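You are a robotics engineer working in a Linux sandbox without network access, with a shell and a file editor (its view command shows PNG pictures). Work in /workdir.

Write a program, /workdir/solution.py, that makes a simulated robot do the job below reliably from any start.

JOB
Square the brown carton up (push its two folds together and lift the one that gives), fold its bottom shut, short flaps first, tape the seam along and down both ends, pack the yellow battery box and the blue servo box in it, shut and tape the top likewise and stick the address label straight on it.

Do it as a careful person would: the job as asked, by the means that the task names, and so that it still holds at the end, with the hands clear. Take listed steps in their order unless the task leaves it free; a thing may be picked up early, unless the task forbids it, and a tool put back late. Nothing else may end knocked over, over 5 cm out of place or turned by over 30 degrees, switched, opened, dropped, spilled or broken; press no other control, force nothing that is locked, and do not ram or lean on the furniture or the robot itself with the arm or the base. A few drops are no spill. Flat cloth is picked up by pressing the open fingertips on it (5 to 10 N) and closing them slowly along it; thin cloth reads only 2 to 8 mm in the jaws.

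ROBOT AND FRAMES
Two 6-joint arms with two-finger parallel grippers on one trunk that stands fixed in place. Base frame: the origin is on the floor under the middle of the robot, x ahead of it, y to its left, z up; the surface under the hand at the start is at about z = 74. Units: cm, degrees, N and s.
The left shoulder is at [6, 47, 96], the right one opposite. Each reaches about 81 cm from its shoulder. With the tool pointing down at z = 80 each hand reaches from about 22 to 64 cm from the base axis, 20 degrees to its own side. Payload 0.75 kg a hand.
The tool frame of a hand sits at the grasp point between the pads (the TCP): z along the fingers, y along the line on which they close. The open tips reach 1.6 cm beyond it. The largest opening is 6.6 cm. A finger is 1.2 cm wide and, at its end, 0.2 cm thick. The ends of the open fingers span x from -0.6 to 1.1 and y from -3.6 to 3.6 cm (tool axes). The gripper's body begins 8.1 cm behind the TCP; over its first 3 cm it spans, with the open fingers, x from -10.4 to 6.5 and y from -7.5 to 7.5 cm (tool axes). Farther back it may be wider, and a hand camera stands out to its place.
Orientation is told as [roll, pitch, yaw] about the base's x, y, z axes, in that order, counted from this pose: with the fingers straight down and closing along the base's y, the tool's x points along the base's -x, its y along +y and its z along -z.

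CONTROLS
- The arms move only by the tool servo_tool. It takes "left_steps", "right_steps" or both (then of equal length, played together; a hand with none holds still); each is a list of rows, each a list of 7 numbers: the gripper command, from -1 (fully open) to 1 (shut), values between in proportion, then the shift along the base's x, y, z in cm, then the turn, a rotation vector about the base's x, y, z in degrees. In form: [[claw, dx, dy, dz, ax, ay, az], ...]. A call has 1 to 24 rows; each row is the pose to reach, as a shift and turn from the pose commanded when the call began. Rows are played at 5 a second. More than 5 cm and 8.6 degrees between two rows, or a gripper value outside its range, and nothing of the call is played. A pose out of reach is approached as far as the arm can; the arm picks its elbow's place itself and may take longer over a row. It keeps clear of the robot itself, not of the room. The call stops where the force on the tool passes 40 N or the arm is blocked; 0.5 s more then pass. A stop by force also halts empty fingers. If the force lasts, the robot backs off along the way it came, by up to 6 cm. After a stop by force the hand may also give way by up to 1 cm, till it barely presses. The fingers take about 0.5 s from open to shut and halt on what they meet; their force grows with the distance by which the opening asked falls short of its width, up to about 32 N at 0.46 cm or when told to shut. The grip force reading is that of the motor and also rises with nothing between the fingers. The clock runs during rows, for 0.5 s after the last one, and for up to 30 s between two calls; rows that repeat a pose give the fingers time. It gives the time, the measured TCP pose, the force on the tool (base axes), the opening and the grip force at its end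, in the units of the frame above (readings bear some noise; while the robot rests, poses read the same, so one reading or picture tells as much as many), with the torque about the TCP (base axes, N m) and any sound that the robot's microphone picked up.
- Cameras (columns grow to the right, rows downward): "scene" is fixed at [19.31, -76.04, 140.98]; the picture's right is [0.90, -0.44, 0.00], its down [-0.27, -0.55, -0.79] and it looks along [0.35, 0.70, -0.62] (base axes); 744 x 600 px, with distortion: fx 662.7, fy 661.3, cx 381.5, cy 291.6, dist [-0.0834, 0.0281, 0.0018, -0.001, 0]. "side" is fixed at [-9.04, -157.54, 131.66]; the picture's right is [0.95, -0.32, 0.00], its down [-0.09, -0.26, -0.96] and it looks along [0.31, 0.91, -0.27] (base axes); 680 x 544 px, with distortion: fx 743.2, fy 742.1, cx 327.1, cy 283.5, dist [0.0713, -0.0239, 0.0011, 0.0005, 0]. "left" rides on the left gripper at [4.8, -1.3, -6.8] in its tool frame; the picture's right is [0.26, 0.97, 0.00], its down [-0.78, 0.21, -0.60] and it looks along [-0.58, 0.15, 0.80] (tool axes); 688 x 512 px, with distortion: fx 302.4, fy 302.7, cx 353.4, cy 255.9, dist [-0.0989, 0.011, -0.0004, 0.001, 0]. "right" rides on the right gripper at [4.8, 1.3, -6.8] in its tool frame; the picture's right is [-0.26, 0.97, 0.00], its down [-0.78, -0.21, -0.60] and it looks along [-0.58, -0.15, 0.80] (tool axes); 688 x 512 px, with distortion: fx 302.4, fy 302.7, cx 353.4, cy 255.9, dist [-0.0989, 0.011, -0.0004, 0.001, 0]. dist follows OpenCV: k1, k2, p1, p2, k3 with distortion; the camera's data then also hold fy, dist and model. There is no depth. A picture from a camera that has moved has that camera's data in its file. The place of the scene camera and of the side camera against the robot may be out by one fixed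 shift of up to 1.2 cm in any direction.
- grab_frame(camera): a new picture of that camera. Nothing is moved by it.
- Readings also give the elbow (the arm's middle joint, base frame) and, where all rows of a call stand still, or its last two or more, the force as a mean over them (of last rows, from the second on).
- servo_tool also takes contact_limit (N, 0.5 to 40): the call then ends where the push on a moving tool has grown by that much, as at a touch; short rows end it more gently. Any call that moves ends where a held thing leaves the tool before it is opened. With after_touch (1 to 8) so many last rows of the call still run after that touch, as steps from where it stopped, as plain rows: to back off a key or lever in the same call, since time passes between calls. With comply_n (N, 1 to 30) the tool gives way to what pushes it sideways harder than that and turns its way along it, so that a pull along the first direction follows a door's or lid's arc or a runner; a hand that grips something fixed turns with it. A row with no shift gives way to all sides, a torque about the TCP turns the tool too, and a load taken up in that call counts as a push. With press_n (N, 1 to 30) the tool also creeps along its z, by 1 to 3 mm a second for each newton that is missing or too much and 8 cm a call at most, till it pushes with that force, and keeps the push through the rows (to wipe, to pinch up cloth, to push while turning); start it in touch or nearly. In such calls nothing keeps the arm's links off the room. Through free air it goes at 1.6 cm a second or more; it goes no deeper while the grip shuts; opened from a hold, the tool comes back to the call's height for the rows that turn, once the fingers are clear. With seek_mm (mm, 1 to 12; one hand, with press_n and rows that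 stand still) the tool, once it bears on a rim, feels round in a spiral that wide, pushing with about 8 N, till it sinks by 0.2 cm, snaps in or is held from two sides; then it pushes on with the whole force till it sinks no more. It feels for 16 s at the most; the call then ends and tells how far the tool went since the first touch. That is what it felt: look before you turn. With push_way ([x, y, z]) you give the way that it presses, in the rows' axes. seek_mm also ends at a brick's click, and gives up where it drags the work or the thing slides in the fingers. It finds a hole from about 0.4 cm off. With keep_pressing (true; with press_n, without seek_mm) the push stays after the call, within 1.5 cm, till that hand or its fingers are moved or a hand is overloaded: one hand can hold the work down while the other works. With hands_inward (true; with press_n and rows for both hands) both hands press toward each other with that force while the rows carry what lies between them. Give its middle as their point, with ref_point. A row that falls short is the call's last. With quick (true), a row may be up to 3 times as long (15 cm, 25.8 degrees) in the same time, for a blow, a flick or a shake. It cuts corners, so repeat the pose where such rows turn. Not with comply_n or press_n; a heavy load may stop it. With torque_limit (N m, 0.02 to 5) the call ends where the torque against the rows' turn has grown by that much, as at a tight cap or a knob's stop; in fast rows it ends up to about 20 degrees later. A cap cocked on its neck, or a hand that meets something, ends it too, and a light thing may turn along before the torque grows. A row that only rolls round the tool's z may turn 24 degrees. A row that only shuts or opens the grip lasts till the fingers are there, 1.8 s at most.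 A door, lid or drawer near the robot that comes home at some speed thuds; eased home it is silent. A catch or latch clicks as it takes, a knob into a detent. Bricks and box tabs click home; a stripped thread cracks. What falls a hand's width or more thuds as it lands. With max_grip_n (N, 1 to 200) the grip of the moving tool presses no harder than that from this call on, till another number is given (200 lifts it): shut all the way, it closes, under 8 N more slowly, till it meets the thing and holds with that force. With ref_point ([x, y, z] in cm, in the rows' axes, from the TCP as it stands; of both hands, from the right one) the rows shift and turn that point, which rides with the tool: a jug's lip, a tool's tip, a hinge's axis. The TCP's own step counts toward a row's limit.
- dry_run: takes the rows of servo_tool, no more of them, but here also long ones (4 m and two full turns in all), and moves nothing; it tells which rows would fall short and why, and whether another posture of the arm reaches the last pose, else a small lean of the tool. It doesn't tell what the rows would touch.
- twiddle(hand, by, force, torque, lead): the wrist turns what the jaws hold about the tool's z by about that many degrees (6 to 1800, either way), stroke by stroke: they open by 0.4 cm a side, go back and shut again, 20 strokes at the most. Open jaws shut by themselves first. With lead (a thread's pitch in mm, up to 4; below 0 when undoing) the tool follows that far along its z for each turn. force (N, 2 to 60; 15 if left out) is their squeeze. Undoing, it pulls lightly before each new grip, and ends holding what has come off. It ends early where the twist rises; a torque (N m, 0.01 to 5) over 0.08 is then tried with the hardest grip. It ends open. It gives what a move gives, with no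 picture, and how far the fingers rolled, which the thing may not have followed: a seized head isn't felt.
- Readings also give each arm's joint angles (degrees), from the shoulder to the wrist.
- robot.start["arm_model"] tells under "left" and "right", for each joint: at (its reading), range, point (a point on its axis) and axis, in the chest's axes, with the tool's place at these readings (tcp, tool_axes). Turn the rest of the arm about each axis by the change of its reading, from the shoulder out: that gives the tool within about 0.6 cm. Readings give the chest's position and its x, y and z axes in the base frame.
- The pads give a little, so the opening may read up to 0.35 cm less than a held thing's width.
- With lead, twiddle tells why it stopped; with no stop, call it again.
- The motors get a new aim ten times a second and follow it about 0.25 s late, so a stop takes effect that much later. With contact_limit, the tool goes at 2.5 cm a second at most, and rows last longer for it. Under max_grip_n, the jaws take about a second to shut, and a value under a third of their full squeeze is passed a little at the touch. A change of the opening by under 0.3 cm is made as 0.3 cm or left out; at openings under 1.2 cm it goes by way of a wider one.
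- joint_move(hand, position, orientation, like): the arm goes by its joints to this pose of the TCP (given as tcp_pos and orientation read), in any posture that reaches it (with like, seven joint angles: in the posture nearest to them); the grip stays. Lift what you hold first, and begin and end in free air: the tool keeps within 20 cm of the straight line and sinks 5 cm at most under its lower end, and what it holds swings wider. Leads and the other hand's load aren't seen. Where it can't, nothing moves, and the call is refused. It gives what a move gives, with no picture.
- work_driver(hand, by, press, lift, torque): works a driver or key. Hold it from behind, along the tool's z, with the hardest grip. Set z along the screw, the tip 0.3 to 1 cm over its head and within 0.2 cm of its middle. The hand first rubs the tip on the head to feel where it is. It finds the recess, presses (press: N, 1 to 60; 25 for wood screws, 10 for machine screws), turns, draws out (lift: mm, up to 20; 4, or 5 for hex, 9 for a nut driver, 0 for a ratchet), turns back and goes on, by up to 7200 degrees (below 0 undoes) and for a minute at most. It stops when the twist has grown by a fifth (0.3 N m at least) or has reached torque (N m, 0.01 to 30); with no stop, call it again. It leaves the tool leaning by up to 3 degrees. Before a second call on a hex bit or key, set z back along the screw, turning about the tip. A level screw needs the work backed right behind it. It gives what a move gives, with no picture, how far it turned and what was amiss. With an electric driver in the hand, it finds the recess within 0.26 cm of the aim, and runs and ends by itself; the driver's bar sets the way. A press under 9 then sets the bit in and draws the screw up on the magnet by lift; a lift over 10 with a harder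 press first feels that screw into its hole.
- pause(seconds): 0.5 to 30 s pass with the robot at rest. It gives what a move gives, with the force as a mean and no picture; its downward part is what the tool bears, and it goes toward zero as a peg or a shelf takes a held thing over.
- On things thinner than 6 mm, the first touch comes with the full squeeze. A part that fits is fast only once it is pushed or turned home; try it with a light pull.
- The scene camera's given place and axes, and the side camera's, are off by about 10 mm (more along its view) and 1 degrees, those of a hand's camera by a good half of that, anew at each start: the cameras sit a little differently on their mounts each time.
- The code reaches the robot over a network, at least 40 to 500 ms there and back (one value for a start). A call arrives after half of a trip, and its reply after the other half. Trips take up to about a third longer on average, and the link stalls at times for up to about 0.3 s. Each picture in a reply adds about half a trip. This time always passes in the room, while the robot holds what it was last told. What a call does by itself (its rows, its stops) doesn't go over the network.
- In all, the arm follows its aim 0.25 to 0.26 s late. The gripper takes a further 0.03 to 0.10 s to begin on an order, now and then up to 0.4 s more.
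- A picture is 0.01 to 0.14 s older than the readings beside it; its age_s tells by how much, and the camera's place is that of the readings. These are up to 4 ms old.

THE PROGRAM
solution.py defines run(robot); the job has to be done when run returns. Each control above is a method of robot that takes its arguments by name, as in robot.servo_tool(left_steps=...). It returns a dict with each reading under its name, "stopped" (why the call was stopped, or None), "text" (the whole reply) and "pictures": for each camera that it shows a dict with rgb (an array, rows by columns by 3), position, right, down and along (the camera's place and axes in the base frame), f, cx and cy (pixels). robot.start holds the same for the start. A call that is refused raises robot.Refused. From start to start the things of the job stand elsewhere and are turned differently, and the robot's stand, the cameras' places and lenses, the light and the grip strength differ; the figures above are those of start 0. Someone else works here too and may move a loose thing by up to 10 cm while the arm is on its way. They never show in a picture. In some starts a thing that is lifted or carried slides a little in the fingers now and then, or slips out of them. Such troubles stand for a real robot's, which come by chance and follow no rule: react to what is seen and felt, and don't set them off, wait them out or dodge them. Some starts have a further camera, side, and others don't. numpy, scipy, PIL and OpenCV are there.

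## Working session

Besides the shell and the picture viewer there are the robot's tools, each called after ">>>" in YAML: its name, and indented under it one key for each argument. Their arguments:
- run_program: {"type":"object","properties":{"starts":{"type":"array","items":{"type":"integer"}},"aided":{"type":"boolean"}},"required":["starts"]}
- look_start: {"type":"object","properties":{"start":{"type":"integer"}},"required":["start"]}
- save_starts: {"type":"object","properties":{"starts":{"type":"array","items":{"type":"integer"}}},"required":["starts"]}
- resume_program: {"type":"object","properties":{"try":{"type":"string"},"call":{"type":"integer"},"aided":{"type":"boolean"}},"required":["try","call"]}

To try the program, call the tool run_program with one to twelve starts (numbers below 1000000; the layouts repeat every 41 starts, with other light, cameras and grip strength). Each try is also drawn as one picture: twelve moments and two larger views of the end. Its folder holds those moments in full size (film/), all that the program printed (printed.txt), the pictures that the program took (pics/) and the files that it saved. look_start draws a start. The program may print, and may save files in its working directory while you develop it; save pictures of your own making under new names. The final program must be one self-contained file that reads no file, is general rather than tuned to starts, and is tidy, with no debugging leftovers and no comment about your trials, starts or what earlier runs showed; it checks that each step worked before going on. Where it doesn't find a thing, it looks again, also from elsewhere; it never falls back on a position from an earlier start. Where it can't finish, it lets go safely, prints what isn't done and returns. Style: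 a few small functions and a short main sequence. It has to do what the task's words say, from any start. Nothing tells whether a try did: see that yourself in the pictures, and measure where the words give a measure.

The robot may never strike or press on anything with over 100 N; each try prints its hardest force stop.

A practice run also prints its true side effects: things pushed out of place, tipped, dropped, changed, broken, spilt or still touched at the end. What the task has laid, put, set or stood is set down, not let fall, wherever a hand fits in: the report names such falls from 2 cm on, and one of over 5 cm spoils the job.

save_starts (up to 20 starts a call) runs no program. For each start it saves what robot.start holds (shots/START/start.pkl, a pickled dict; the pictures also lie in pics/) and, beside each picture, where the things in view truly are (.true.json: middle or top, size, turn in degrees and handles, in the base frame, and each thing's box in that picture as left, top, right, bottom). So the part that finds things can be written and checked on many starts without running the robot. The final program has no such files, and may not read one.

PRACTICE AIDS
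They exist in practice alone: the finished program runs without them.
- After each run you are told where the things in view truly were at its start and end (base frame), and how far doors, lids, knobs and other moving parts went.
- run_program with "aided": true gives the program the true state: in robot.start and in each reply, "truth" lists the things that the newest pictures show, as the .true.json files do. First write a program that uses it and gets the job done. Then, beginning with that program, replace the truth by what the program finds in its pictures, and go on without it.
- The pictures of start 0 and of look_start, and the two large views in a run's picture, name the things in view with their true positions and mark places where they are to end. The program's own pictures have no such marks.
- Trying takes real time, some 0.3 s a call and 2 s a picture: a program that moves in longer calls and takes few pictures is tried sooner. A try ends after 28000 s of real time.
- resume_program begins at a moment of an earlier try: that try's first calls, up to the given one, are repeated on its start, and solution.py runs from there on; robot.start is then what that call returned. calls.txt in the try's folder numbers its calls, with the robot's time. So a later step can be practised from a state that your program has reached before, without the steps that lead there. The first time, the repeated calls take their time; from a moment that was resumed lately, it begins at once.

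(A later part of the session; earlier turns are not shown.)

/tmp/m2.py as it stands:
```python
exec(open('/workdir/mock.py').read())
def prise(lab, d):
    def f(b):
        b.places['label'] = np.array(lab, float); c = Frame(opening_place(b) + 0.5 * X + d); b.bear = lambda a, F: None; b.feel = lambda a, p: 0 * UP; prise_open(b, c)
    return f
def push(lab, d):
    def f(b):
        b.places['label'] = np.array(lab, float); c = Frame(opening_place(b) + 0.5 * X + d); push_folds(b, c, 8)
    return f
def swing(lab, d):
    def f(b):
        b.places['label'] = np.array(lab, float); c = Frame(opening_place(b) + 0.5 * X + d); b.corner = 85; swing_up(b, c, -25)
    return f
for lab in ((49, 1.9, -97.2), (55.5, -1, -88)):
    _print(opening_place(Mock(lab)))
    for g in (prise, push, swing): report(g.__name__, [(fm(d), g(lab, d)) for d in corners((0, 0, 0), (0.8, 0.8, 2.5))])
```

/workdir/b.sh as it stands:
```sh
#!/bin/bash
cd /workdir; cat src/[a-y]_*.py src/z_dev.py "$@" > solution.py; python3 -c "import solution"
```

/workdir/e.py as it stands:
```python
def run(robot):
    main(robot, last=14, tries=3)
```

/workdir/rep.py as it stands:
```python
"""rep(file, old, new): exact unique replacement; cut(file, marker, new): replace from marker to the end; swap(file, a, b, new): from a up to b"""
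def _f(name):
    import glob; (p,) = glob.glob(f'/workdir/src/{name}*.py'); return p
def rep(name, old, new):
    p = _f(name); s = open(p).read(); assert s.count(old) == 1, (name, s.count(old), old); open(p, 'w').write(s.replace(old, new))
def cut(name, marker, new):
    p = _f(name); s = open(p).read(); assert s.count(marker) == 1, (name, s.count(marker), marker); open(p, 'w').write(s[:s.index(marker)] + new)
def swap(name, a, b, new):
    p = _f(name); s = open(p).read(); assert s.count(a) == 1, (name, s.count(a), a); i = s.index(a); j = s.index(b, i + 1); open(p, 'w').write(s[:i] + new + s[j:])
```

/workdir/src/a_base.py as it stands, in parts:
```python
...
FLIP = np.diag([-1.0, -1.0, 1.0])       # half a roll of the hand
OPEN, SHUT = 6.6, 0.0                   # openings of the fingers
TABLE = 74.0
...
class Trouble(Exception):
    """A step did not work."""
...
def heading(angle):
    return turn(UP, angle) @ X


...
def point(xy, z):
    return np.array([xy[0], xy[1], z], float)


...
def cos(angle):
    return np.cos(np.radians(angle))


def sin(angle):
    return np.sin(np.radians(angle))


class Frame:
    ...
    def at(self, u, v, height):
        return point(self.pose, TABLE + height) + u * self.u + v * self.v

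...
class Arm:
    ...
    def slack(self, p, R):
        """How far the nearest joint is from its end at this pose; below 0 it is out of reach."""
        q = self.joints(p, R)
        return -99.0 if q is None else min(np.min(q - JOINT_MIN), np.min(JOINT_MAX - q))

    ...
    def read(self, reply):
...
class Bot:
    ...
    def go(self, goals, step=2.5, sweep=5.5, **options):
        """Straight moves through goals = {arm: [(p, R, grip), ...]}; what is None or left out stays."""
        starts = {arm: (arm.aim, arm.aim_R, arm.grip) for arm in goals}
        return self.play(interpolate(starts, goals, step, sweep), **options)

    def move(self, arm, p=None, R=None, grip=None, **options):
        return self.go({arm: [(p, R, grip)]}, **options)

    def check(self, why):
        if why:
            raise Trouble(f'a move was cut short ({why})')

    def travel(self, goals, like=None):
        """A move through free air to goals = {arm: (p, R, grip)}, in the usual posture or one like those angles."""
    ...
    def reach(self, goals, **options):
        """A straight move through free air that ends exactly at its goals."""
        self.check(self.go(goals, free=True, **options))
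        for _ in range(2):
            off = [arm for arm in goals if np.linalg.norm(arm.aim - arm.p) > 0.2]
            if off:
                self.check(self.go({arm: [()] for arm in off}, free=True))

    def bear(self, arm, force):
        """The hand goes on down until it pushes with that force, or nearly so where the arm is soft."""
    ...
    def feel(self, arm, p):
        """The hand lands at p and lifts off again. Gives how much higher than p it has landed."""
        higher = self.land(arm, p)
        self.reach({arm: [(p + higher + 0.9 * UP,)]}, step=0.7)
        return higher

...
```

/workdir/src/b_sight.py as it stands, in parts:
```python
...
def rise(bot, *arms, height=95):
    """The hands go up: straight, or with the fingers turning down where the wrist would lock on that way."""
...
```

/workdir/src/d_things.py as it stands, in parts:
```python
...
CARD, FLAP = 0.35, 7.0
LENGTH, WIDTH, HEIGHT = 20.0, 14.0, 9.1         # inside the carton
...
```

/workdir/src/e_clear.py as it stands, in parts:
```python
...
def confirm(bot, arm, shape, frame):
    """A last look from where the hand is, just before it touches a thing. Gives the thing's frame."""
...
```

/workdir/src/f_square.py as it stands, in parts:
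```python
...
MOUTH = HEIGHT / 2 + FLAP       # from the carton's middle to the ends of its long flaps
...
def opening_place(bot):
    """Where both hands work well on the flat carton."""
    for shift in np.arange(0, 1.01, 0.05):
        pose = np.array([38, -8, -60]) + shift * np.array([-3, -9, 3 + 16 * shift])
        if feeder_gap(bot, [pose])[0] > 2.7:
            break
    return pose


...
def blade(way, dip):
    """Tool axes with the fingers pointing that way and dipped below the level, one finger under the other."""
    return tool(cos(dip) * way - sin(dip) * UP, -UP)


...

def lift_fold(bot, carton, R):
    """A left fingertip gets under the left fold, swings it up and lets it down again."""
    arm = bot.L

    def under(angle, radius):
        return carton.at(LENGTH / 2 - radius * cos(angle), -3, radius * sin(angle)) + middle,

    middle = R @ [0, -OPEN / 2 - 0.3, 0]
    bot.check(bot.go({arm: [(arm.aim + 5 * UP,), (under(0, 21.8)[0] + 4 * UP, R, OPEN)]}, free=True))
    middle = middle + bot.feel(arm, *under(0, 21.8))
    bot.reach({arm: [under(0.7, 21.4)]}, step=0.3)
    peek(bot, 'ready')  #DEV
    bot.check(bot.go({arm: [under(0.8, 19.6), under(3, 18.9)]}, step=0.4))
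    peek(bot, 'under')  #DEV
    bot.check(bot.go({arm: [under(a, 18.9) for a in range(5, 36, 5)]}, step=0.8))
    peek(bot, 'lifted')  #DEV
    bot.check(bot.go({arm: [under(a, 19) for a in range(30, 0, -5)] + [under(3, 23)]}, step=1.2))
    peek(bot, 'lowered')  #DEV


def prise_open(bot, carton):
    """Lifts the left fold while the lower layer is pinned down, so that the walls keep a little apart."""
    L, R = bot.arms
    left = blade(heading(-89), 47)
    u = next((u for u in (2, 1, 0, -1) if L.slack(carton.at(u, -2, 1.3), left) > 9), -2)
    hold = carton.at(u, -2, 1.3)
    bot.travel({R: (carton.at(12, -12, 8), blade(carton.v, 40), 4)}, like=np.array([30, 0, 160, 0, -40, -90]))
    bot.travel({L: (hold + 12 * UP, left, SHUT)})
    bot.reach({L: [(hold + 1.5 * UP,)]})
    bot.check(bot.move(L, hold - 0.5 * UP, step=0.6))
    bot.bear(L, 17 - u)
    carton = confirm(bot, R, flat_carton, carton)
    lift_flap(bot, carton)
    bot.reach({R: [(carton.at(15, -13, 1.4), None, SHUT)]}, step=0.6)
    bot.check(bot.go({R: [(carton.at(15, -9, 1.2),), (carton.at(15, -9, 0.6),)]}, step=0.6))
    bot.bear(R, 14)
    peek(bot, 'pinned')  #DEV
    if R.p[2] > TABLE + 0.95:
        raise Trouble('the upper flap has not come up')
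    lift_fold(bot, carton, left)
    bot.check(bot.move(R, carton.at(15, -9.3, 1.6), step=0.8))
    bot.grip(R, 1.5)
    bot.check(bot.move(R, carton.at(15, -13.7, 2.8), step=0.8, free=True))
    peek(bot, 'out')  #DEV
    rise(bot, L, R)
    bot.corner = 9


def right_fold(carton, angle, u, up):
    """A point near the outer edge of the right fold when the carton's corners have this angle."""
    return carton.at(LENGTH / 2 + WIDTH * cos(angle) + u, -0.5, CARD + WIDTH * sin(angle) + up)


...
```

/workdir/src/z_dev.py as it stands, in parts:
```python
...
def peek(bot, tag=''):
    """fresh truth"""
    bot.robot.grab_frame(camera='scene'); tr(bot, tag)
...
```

```bash
cd /workdir; ls runs/115_start124 | grep -v -E 'png|\.pk' ; grep -n "def lift_flap" -A9 src/f_square.py; ls old | head -20; grep -n "blade(carton.v" -r old src runs/11[57]_start1[24][46]/*.py 2>/dev/null | head
```

```text
calls.txt
film
log.txt
pics
printed.txt
solution.py
72:def lift_flap(bot, carton):
73-    """A right fingertip gets under the upper layer's near flap and bends it up."""
74-    arm, R = bot.R, blade(carton.v, 46)
75-    middle = R @ [0, -2, 0]         # from the lower fingertip to between the fingers
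76-    middle = middle + bot.feel(arm, carton.at(12, -MOUTH - 0.9, 0.2) + middle)
77-
78-    def at_edge(angle, lead):
79-        edge = carton.at(12, -HEIGHT / 2 - FLAP * cos(angle), 0.85 + FLAP * sin(angle))
80-        return edge + R @ [0, -lead, 0.6] + middle,
81-
cam.py
dev.py
gun.py
lib.py
src_w11a
tp.py
old/src_w11a/f_square.py:70:    arm, R = bot.R, blade(carton.v, 46)
old/src_w11a/f_square.py:112:    bot.travel({L: (hold + 12 * UP, left, SHUT), R: (carton.at(12, -12, 12), blade(carton.v, 46), 4)})
src/f_square.py:74:    arm, R = bot.R, blade(carton.v, 46)
src/f_square.py:117:    bot.travel({R: (carton.at(12, -12, 8), blade(carton.v, 40), 4)}, like=np.array([30, 0, 160, 0, -40, -90]))
runs/115_start124/solution.py:1104:    arm, R = bot.R, blade(carton.v, 46)
runs/115_start124/solution.py:1148:    bot.travel({R: (carton.at(12, -12, 8), blade(carton.v, 40), 4)}, like=np.array([30, 0, 160, 0, -40, -90]))
runs/115_start144/solution.py:1104:    arm, R = bot.R, blade(carton.v, 46)
runs/115_start144/solution.py:1148:    bot.travel({R: (carton.at(12, -12, 8), blade(carton.v, 40), 4)}, like=np.array([30, 0, 160, 0, -40, -90]))
runs/115_start146/solution.py:1104:    arm, R = bot.R, blade(carton.v, 46)
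runs/115_start146/solution.py:1148:    bot.travel({R: (carton.at(12, -12, 8), blade(carton.v, 40), 4)}, like=np.array([30, 0, 160, 0, -40, -90]))
```

```bash
cd /workdir; for r in 115_start124 117_start146 118_start209; do echo "## $r"; grep -n "def lift_flap" -A7 runs/$r/solution.py; done
```

```text
## 115_start124
1102:def lift_flap(bot, carton):
1103-    """A right fingertip gets under the upper layer's near flap and bends it up."""
1104-    arm, R = bot.R, blade(carton.v, 46)
1105-    middle = R @ [0, -2, 0]         # from the lower fingertip to between the fingers
1106-    middle = middle + bot.feel(arm, carton.at(12, -MOUTH - 0.9, 0.2) + middle)
1107-
1108-    def at_edge(angle, lead):
1109-        edge = carton.at(12, -HEIGHT / 2 - FLAP * cos(angle), 0.85 + FLAP * sin(angle))
## 117_start146
1102:def lift_flap(bot, carton):
1103-    """A right fingertip gets under the upper layer's near flap and bends it up."""
1104-    arm, R = bot.R, blade(carton.v, 46)
1105-    middle = R @ [0, -2, 0]         # from the lower fingertip to between the fingers
1106-    middle = middle + bot.feel(arm, carton.at(12, -MOUTH - 0.9, 0.2) + middle)
1107-
1108-    def at_edge(angle, lead):
1109-        edge = carton.at(12, -HEIGHT / 2 - FLAP * cos(angle), 0.85 + FLAP * sin(angle))
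## 118_start209
1107:def lift_flap(bot, carton):
1108-    """A right fingertip gets under the upper layer's near flap and bends it up."""
1109-    arm, R = bot.R, blade(carton.v, 46)
1110-    middle = R @ [0, -2, 0]         # from the lower fingertip to between the fingers
1111-    middle = middle + bot.feel(arm, carton.at(12, -MOUTH - 0.9, 0.2) + middle)
1112-
1113-    def at_edge(angle, lead):
1114-        edge = carton.at(12, -HEIGHT / 2 - FLAP * cos(angle), 0.85 + FLAP * sin(angle))
```

```bash
cd /workdir; python3 - <<'E'
exec(open('/workdir/rep.py').read())
rep('f', "pose = np.array([38, -8, -60]) + shift * np.array([-3, -9, 3 + 16 * shift])", "pose = np.array([38.5, -8, -60]) + shift * np.array([-3.6, -9, 3 + 16 * shift])")
swap('f', "def lift_flap(", "def lift_fold(", '''def hold_flat(bot, carton):
    """The left fingertips press the lying carton on the table, as near to its middle as they reach."""
    arm = bot.L
    u = next((u for u in (2, 1, 0, -1) if arm.slack(carton.at(u, -2, 1.3), arm.aim_R) > 9), -2)
    bot.reach({arm: [(point(arm.aim, TABLE + 9),), (carton.at(u, -2, 6), None, SHUT), (carton.at(u, -2, 4.4),)]})
    bot.check(bot.move(arm, carton.at(u, -2, 0.8), step=0.6))
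    bot.bear(arm, 17 - u)


def lift_flap(bot, carton):
    """A right fingertip gets under the upper layer's near flap and bends it up."""
    arm, R = bot.R, blade(carton.v, 40)
    middle = R @ [0, -2, 0]         # from the lower fingertip to between the fingers
    middle = middle + bot.feel(arm, carton.at(12.5, -MOUTH - 0.75, 0.1) + middle)

    def at_edge(angle, lead):
        edge = carton.at(12.5, -HEIGHT / 2 - FLAP * cos(angle), 0.75 + FLAP * sin(angle))
        return edge + R @ [0, -lead, 0.75] + middle,

    bot.check(bot.go({arm: [(carton.at(12.5, -MOUTH - 0.45, 0.5) + middle,), at_edge(0, 0.25)]}, step=0.3))
    peek(bot, 'at edge')  #DEV
    for angles in ([5, 10, 15], [20, 25, 30], [35, 40, 45], [50, 55]):  #DEV
        bot.check(bot.go({arm: [at_edge(a, 1.1) for a in angles]}, step=0.5))
        peek(bot, f'flap {angles[-1]}')  #DEV
    bot.check(bot.go({arm: [at_edge(a, 0) for a in (45, 30, 15)] + [(carton.at(13, -13.7, 2.5) + middle,)]}, step=1))
    peek(bot, 'flap off')  #DEV


''')
rep('f', '''def lift_fold(bot, carton, R):
    """A left fingertip gets under the left fold, swings it up and lets it down again."""
    arm = bot.L
''', '''def lift_fold(bot, carton):
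    """A left fingertip gets under the left fold, swings it up and lets it down again."""
    arm, R = bot.L, bot.L.aim_R
''')
swap('f', "def prise_open(", "def right_fold(", '''def prise_open(bot, carton):
    """Lifts the left fold while the lower layer is pinned down, so that the walls keep a little apart."""
    L, R = bot.arms
    bot.travel({R: (carton.at(12.5, -12, 8), blade(carton.v, 40) @ FLIP, 4)}, like=np.array([30, 0, 160, 0, -40, 90]))
    bot.travel({L: (carton.at(-2, -2, 13), blade(heading(-89), 47), SHUT)})
    hold_flat(bot, carton)
    carton = confirm(bot, R, flat_carton, carton)
    lift_flap(bot, carton)
    bot.reach({R: [(carton.at(15.5, -13, 1.4), None, SHUT)]}, step=0.6)
    bot.check(bot.go({R: [(carton.at(15.5, -9, 1.2),), (carton.at(15.5, -9, 0.6),)]}, step=0.6))
    bot.bear(R, 14)
    peek(bot, 'pinned')  #DEV
    if R.p[2] > TABLE + 0.95:
        raise Trouble('the upper flap has not come up')
    lift_fold(bot, carton)
    hold_flat(bot, carton)
    peek(bot, 'held')  #DEV
    bot.check(bot.go({R: [(carton.at(15.5, -9.6, 1.5),), (carton.at(15.5, -13.7, 2.8), None, 1.5)]}, step=0.6, free=True))
    peek(bot, 'out')  #DEV
    rise(bot, L, R)
    bot.corner = 9


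''')
E
./b.sh e.py; python3 /tmp/m2.py; awk '/^== 9/{f=1} /^== 10/{f=0} /^== 11/{f=1} /^== 12/{f=0} f' runs/118_start139/log.txt | cut -c1-200 | head -120
```

```text
[ 35.8  -14.75 -48.75]
## prise
   hold_flat:1111 l guard 1 @(-0.8 0.8 2.5) q(66 40 94 73 16 0)
   lift_fold:1143 l guard 2 @(-0.8 0.8 2.5) q(66 39 91 60 18 14)
   lift_fold:1145 l guard 2 @(-0.8 0.8 2.5) q(66 39 91 61 18 13)
   lift_fold:1147 l guard 2 @(-0.8 0.8 2.5) q(66 45 89 69 17 4)
   lift_fold:1151 l guard 1 @(-0.8 0.8 2.5) q(66 41 94 75 16 -1)
   prise_open:1174 r slack 0 @(0.8 0.8 2.5) q(3 -20 145 -111 -33 175)
## push
   meet_folds:1188 l guard 2 @(-0.8 -0.8 2.5) q(63 38 102 104 18 -122)
   push_folds:1212 l guard 1 @(-0.8 -0.8 2.5) q(60 34 110 113 21 -133)
## swing
   swing_up:1338 r step 9 @(0.8 -0.8 -2.5) q(55 -11 143 -84 18 5)
[ 37.06 -11.6  -56.24]
## prise
## push
## swing
   swing_up:1338 r step 9 @(-0.8 0.8 2.5) q(59 -6 136 -74 18 -1)
== 9 packing the blue box (t=1526)
   standing [ 36.82 -11.7  -56.18  92.     0.16   1.51   0.88   1.69] 0.89
[658] seen R(-8.7 -8.6 24.1) lag(-0.0 -0.2 0.2) F(6 -5 -1) ltf=1 C(31.1 -15.9 78.7) 124 t90
   fits [ 35.54 -51.14  95.51] 1.63 [1.63 1.63]
MOVED? blue [ 35.   -47.92 265.  ] [ 35.54 -51.14  95.51]
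   seen blue [ 35.54 -51.14  95.51] err [-0.38  0.  ] -0.6 z 75.4
the blue box does not lie ready
FAILED at ['1805 pack_blue', '1787 pack_box', '973 pick_box', '1736 plan_packing']
[662]  ltf=1 C(31.1 -15.9 78.7) 124 t90
   standing [ 36.83 -11.72 -56.18  92.78   0.22   2.66   0.61  -0.65] 0.92
[676] seen ltf=1 C(31.1 -15.9 78.7) 124 t90
   fits [ 35.56 -51.11  95.65] 1.64 [1.64 1.64]
   seen blue [ 35.56 -51.11  95.65] err [-0.36  0.04] -0.5 z 75.4
   grasp [(np.float64(0.4), 'right', (0, 0.0), 0), (np.float64(0.5), 'right', (0, 0.0), 0)]
   fits [ 35.51 -51.16 275.61] 1.48 [1.48 1.48]
   landed right 0.14 aim -0.16 F 3.1 15.2
   fits [ 34.96 -48.01  84.7 ] 1.60 [1.6 1.6]
   seen blue [ 34.96 -48.01  84.7 ] err [-0.4   0.04] -0.4 z 75.4
   fits [ 34.94 -47.97  85.09] 1.53 [1.53 1.53]
   slip [ 0.    0.05 -0.02 -1.41] 1.51
   slip [ 0.    0.1  -0.08 -1.12] 1.51
[716] down R(-0.1 3.1 5.2) lag(0.1 0.1 -0.1) F(-1 1 2) ltf=1 C(31.1 -15.9 78.7) 124 t90
      box (1.2 3.8 5.4) -36 0 age 0
   fits [ 38.11 -10.77  34.34] 1.55 [1.55 1.55]
   packed at [ -0.08   1.6  -74.  ] [ 38.11 -10.77  34.34]
CKPT s9 call 722 time 1681.2
== 11 shutting and taping the top (t=1816)
   standing [ 37.09 -12.08 -57.85  92.67   0.34 101.09   0.88 101.35] 0.99
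[786] seen R(-8.7 -9.0 23.8) lag(-0.0 -0.1 0.3) F(7 -4 -1) ltf=98 rtf=98 C(31.3 -16.1 78.7) 122 t90
[792] turned R(5.4 -7.4 13.2) lag(-0.1 0.2 0.1) F(1 -1 1) ftf=-3 ltf=98 rtf=98 C(33.9 -20.5 78.9) 160 t91
   standing [ 35.86 -13.76 -20.12  92.36   0.62 101.33   0.83 101.29] 0.96
[802] seen ftf=-1 ltf=98 rtf=98 C(33.8 -20.6 78.7) 160 t90
[811] L folded L(-3.9 5.0 6.9) lag(-0.8 0.1 -1.3) F(3 3 10) R(0.3 -7.2 13.2) lag(-0.0 0.0 0.1) F(-2 -3 6) btf=90 ftf=1 ltf=98 rtf=98 C(33.8 -20.6 78.7) 160 t90
[820] R folds L(-3.9 5.0 6.9) lag(-0.9 0.1 -1.2) F(-1 4 11) R(-4.2 -2.3 10.0) lag(-0.0 -0.5 -0.9) F(-1 -3 14) btf=91 ftf=91 ltf=98 rtf=98 C(33.8 -20.6 78.7) 160 t90
[828] L across L(-3.8 -2.2 9.5) lag(-0.7 0.9 -3.2) F(-7 5 16) R(-4.2 -2.3 10.0) lag(-0.0 -0.5 -0.9) F(1 -1 12) btf=89 ftf=91 ltf=100 rtf=98 C(33.8 -20.6 78.7) 160 t90
   standing [ 35.83 -13.75 -19.7   92.62  90.26 101.33  90.23 101.29] 1.07
[837] seen L(-3.7 -2.3 9.6) lag(-0.8 1.0 -3.2) F(-1 2 16) btf=89 ftf=91 ltf=101 rtf=98 C(33.8 -20.6 78.7) 160 t90
CKPT s10 call 838 time 1978.8
   fits [ 45.29 -63.2   -0.88] 0.99 [0.99 0.99]
   seen gun [ 45.29 -63.2   -0.88] err [-0.17 -0.04] -0.0 z 76.9
   fits [ 45.25 -63.2   -0.24] 1.02 [1.02 1.02]
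    ![848] stopped in row 18 (right hand): the held thing left the tool; the commanded pose is now th stopped in row 18 (right hand): the held thing left the tool; the commanded pose is now the measur
a move was cut short (stopped in row 18 (right hand): the held thing left the tool; the commanded pose is now the measured one)
FAILED at ['310 check']
[848]  L(-3.7 -2.3 9.6) lag(-0.8 1.0 -3.3) F(-3 3 3) btf=88 ftf=91 ltf=100 rtf=98 C(33.8 -20.7 78.7) 160 t90
   fits [ 47.85 -67.56  -6.2 ] 0.91 [0.91 0.53 0.91 0.53]
MOVED? gun [ 45.29 -63.2   -0.88] [ 47.85 -67.56  -6.2 ]
   seen gun [ 47.85 -67.56  -6.2 ] err [0.1  0.06] -0.3 z 76.9
   fits [ 47.54 -67.68  -6.  ] 0.99 [0.99 0.98]
   seat [47.37 -0.34 -0.26  0.03  0.19] 0.91
    ![875]  heard: rip
[876]  aim(8.4 0.0 -4.5) hand(10.4 -0.4 -4.2) true(11.6 -0.2 -4.0) rot(-1 -0 3) F(11 6 -5) w 2.21 q(34 31 -65) C(-0.0 -0.1) -0 90 83 90 83
[878]  aim(8.1 0.0 -3.5) hand(9.9 -0.4 -3.2) true(11.1 -0.2 -3.0) rot(-1 -0 3) F(7 0 -10) w 2.21 q(32 32 -62) C(-0.5 -0.1) -1 90 83 90 83
    ![879]  heard: rip
[880]  aim(8.1 0.0 -1.5) hand(9.9 -0.4 -1.4) true(11.2 -0.3 -1.1) rot(-2 -0 4) F(6 0 -9) w 2.21 q(29 35 -59) C(-0.5 -0.1) -1 90 83 90 83
[882]  aim(8.4 0.0 0.3) hand(9.4 -0.3 0.4) true(10.7 -0.2 0.7) rot(-1 -0 4) F(3 1 -9) w 2.21 q(27 39 -55) C(-0.6 -0.2) -1 90 83 90 83
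[884]  aim(9.4 0.0 1.6) hand(9.5 -0.0 1.5) true(10.2 0.2 1.6) rot(0 -0 2) F(-6 -5 -7) w 2.18 q(27 42 -54) C(-0.6 -0.2) -1 90 83 90 83
[886]  aim(8.4 0.0 1.2) hand(8.8 0.2 1.5) true(9.4 0.3 1.6) rot(0 -0 2) F(6 6 0) w 2.18 q(26 41 -53) C(-0.6 -0.2) -1 90 83 90 83
[888]  aim(8.4 0.0 -1.0) hand(9.9 0.2 -0.2) true(10.8 0.3 -0.1) rot(0 -1 2) F(3 1 3) w 2.18 q(29 36 -58) C(-0.6 -0.2) -1 90 83 90 84
[890]  aim(0.5 0.0 -1.0) hand(2.9 -0.1 -0.3) true(5.5 -1.0 0.4) rot(-6 -3 7) F(10 7 -3) w 2.33 q(9 28 -35) C(-5.3 -0.5) -7 90 83 90 83
    ![891]  heard: snap
no tape comes off along the seam
FAILED at ['1662 shut_and_tape', '1617 run_tape']
[901]  L(-4.0 -2.8 10.4) lag(-0.5 1.6 -4.0) F(-2 -1 3) btf=83 ftf=83 ltf=98 rtf=98 C(27.2 -18.8 78.7) 152 t90
   standing [ 30.74 -10.89 -19.44  92.65  53.8  101.33  54.14 101.29] 1.07
[923] seen btf=53 ftf=53 ltf=98 rtf=98 C(28.9 -17.7 78.7) 161 t90
[929] L folded L(-4.5 4.8 6.9) lag(-0.3 0.3 -1.2) F(-6 6 13) btf=90 ftf=53 ltf=98 rtf=98 C(29.0 -18.0 78.7) 161 t90
[934] R folds L(-4.4 4.8 6.9) lag(-0.4 0.3 -1.2) F(-5 6 13) R(-4.1 -2.4 10.0) lag(-0.1 -0.4 -0.9) F(-1 -9 16) btf=91 ftf=91 ltf=98 rtf=98 C(29.0 -18.1 78.7) 161 t90
[942] L across L(-4.0 -2.3 9.5) lag(-0.5 1.0 -3.2) F(-5 5 18) R(-4.1 -2.4 10.0) lag(-0.1 -0.4 -0.9) F(1 -4 14) btf=89 ftf=91 ltf=101 rtf=98 C(29.0 -18.1 78.7) 161 t90
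   standing [ 30.83 -11.14 -18.82  92.16  90.38 101.33  89.91 101.29] 1.07
[951] seen L(-3.9 -2.4 9.6) lag(-0.6 1.1 -3.2) F(-1 2 17) btf=89 ftf=91 ltf=103 rtf=98 C(29.0 -18.1 78.7) 161 t90
CKPT s10 call 952 time 2246.7
   fits [ 45.8  -63.51   0.7 ] 0.97 [0.97 0.96]
   seen gun [ 45.8  -63.51   0.7 ] err [-0.16 -0.06] -0.4 z 76.9
   fits [ 45.74 -63.47   1.68] 1.01 [1.   1.01]
   seat [48.46 -0.16  0.07  0.08  0.06] 0.98
    ![974]  heard: rip
[975]  aim(8.4 0.0 -4.5) hand(10.6 -0.4 -4.3) true(11.9 -0.3 -4.0) rot(-1 -0 4) F(12 7 -4) w 2.21 q(24 28 -52) C(0.1 0.0) -0 90 89 90 91
[977]  aim(8.1 0.0 -3.5) hand(10.2 -0.5 -3.3) true(11.8 -0.5 -3.0) rot(-2 -0 5) F(7 1 -10) w 2.23 q(21 30 -48) C(0.1 0.0) -0 90 89 90 91
    ![978]  heard: rip
[979]  aim(8.1 0.0 -1.5) hand(10.1 -0.5 -1.3) true(11.8 -0.5 -1.0) rot(-2 -0 5) F(7 1 -9) w 2.23 q(19 34 -46) C(0.1 0.0) -0 90 89 90 91
    ![980]  heard: rip
[981]  aim(8.4 0.0 0.3) hand(9.3 -0.1 0.7) true(10.2 -0.2 0.8) rot(-2 -1 3) F(0 0 -7) w 2.21 q(19 38 -43) C(0.1 0.0) -0 90 89 90 91
[983]  aim(9.4 0.0 1.6) hand(9.6 -0.0 1.6) true(10.2 -0.2 1.6) rot(-1 -1 2) F(-5 -5 -7) w 2.16 q(19 40 -43) C(0.1 0.0) -0 90 89 90 91
[985]  aim(8.4 0.0 1.2) hand(8.6 -0.1 1.1) true(8.9 -0.2 1.2) rot(-2 -0 1) F(5 7 -2) w 2.16 q(18 39 -41) C(0.1 0.0) -0 90 89 90 91
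[987]  aim(8.4 0.0 -1.0) hand(9.0 1.3 0.8) true(9.0 0.3 0.8) rot(-1 -3 -0) F(2 3 14) w 2.16 q(21 34 -44) C(0.1 0.0) -0 90 91 90 91
    ![988]  heard: rip, rip, rip
[989]  aim(0.5 0.0 -1.0) hand(1.6 0.8 0.8) true(1.5 -0.1 0.8) rot(-2 -3 -0) F(3 4 5) w 2.16 q(-6 30 -13) C(0.1 0.0) -0 90 91 90 91
[992] L aside aim(0.5 0.0 -1.0) hand(1.4 0.8 0.8) true(1.5 -0.2 0.8) rot(-1 -3 -0) F(1 4 4) w 2.16 q(-6 30 -12) C(0.1 0.0) -0 90 91 90 91
    ![993]  heard: rip
[994]  aim(-5.0 0.0 -0.8) hand(-3.8 0.3 0.8) true(-3.7 -0.6 0.9) rot(1 -3 0) F(3 2 3) w 2.16 q(-28 34 14) C(0.1 0.0) -0 90 91 90 91
    ![995]  heard: rip
[996]  aim(-11.0 0.0 -0.8) hand(-9.6 0.6 0.7) true(-9.1 -0.5 0.9) rot(-1 -3 1) F(4 -5 3) w 2.16 q(-37 40 29) C(0.1 0.0) -0 90 91 90 91
[998]  aim(-12.5 0.0 0.7) hand(-12.0 -0.2 1.3) true(-11.7 -1.2 1.5) rot(-1 -3 1) F(1 -4 -7) w 2.16 q(-36 45 30) C(0.1 0.0) -0 90 91 90 91
[1000]  aim(-13.5 -0.0 0.7) hand(-13.2 -0.1 0.9) true(-12.8 -1.2 1.1) rot(-1 -3 1) F(3 -6 -6) w 2.16 q(-52 56 45) C(0.1 0.0) -0 90 91 90 91
[1002]  aim(-14.0 0.0 0.7) hand(-13.6 -0.2 0.8) true(-13.4 -1.0 0.9) rot(0 -3 0) F(5 -6 -5) w 2.16 q(-63 69 52) C(0.1 0.0) -0 90 91 90 91
[1004]  aim(-14.0 0.0 0.5) hand(-13.5 -0.0 0.6) true(-13.4 -0.9 0.6) rot(-0 -3 -0) F(5 -5 -3) w 2.16 q(-71 81 54) C(0.1 0.0) -0 90 90 90 91
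[1006]  aim(-14.0 0.9 -1.2) hand(-12.9 1.2 0.1) true(-12.6 0.3 0.3) rot(-1 -2 1) F(-5 6 -4) w 2.16 q(-76 77 55) C(0.1 0.0) -0 90 90 90 91
[1008]  aim(-11.5 0.9 -1.3) hand(-11.5 0.9 -1.3) true(-11.4 0.1 -1.5) rot(0 -2 -1) F(-8 6 -7) w 2.16 q(-77 74 60) C(0.1 0.0) -0 90 90 90 91
    ![1009]  heard: rip
[1010]  aim(-9.7 0.9 -1.3) hand(-10.5 1.2 -1.4) true(-11.2 0.0 -2.4) rot(1 -4 -4) F(-12 4 -6) w 2.23 q(-78 72 62) C(0.3 0.1) 1 90 90 90 91
[1012]  aim(-9.7 0.9 -1.8) hand(-10.2 1.4 -1.6) true(-11.1 0.0 -2.8) rot(1 -4 -4) F(-5 -2 3) w 2.23 q(-80 72 62) C(0.5 0.0) 1 90 90 90 91
[1014]  aim(-9.5 0.9 -2.7) hand(-9.8 1.6 -2.0) true(-10.6 0.1 -3.1) rot(2 -4 -4) F(-5 0 4) w 2.23 q(-80 72 63) C(1.0 0.1) 1 90 90 90 91
[1016]  aim(-14.0 0.9 -2.7) hand(-12.1 0.8 -1.8) true(-11.8 0.2 -1.7) rot(1 -2 0) F(11 -4 -1) w 2.16 q(-76 77 58) C(1.0 0.1) 1 90 90 90 91
[1018]  aim(-17.5 0.0 -1.0) hand(-16.4 0.3 0.0) true(-15.4 0.2 0.7) rot(1 -1 3) F(-0 0 -5) w 2.21 q(-66 76 53) C(1.0 0.1) 1 90 90 90 91
    ![1019]  heard: snap
[1020]  aim(-17.5 0.0 5.0) hand(-17.2 -0.0 5.1) true(-16.8 -0.2 5.0) rot(1 -0 1) F(-0 1 -8) w 2.16 q(-49 66 41) C(1.0 0.1) 1 90 90 90 91
[1022]  aim(-5.0 -20.0 8.0) hand(-4.7 -20.0 8.3) true(-4.4 -19.8 8.1) rot(1 -0 -0) F(0 4 0) w 2.16 q(2 62 -19) C(1.0 0.1) 1 90 90 90 91
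   standing [ 31.67 -11.43 -18.05  92.56  90.   101.33  90.   101.29] 0.98
[1046] seen btf=90 ftf=90 ltf=98 rtf=98 C(30.0 -18.3 78.7) 162 t90
   tape [0.   0.   0.38 1.11 0.86 0.89 0.74 0.75 0.78 0.8  0.79 0.81 0.82 0.84 0.83 0.82 0.81 0.84 0.89 0.92 0.91 0.76 0.7  0.7  0.74 0.77 0.75] [np.float64(8.0), np.float64(5.7)]
CKPT s11 call 1057 time 2476.7
```

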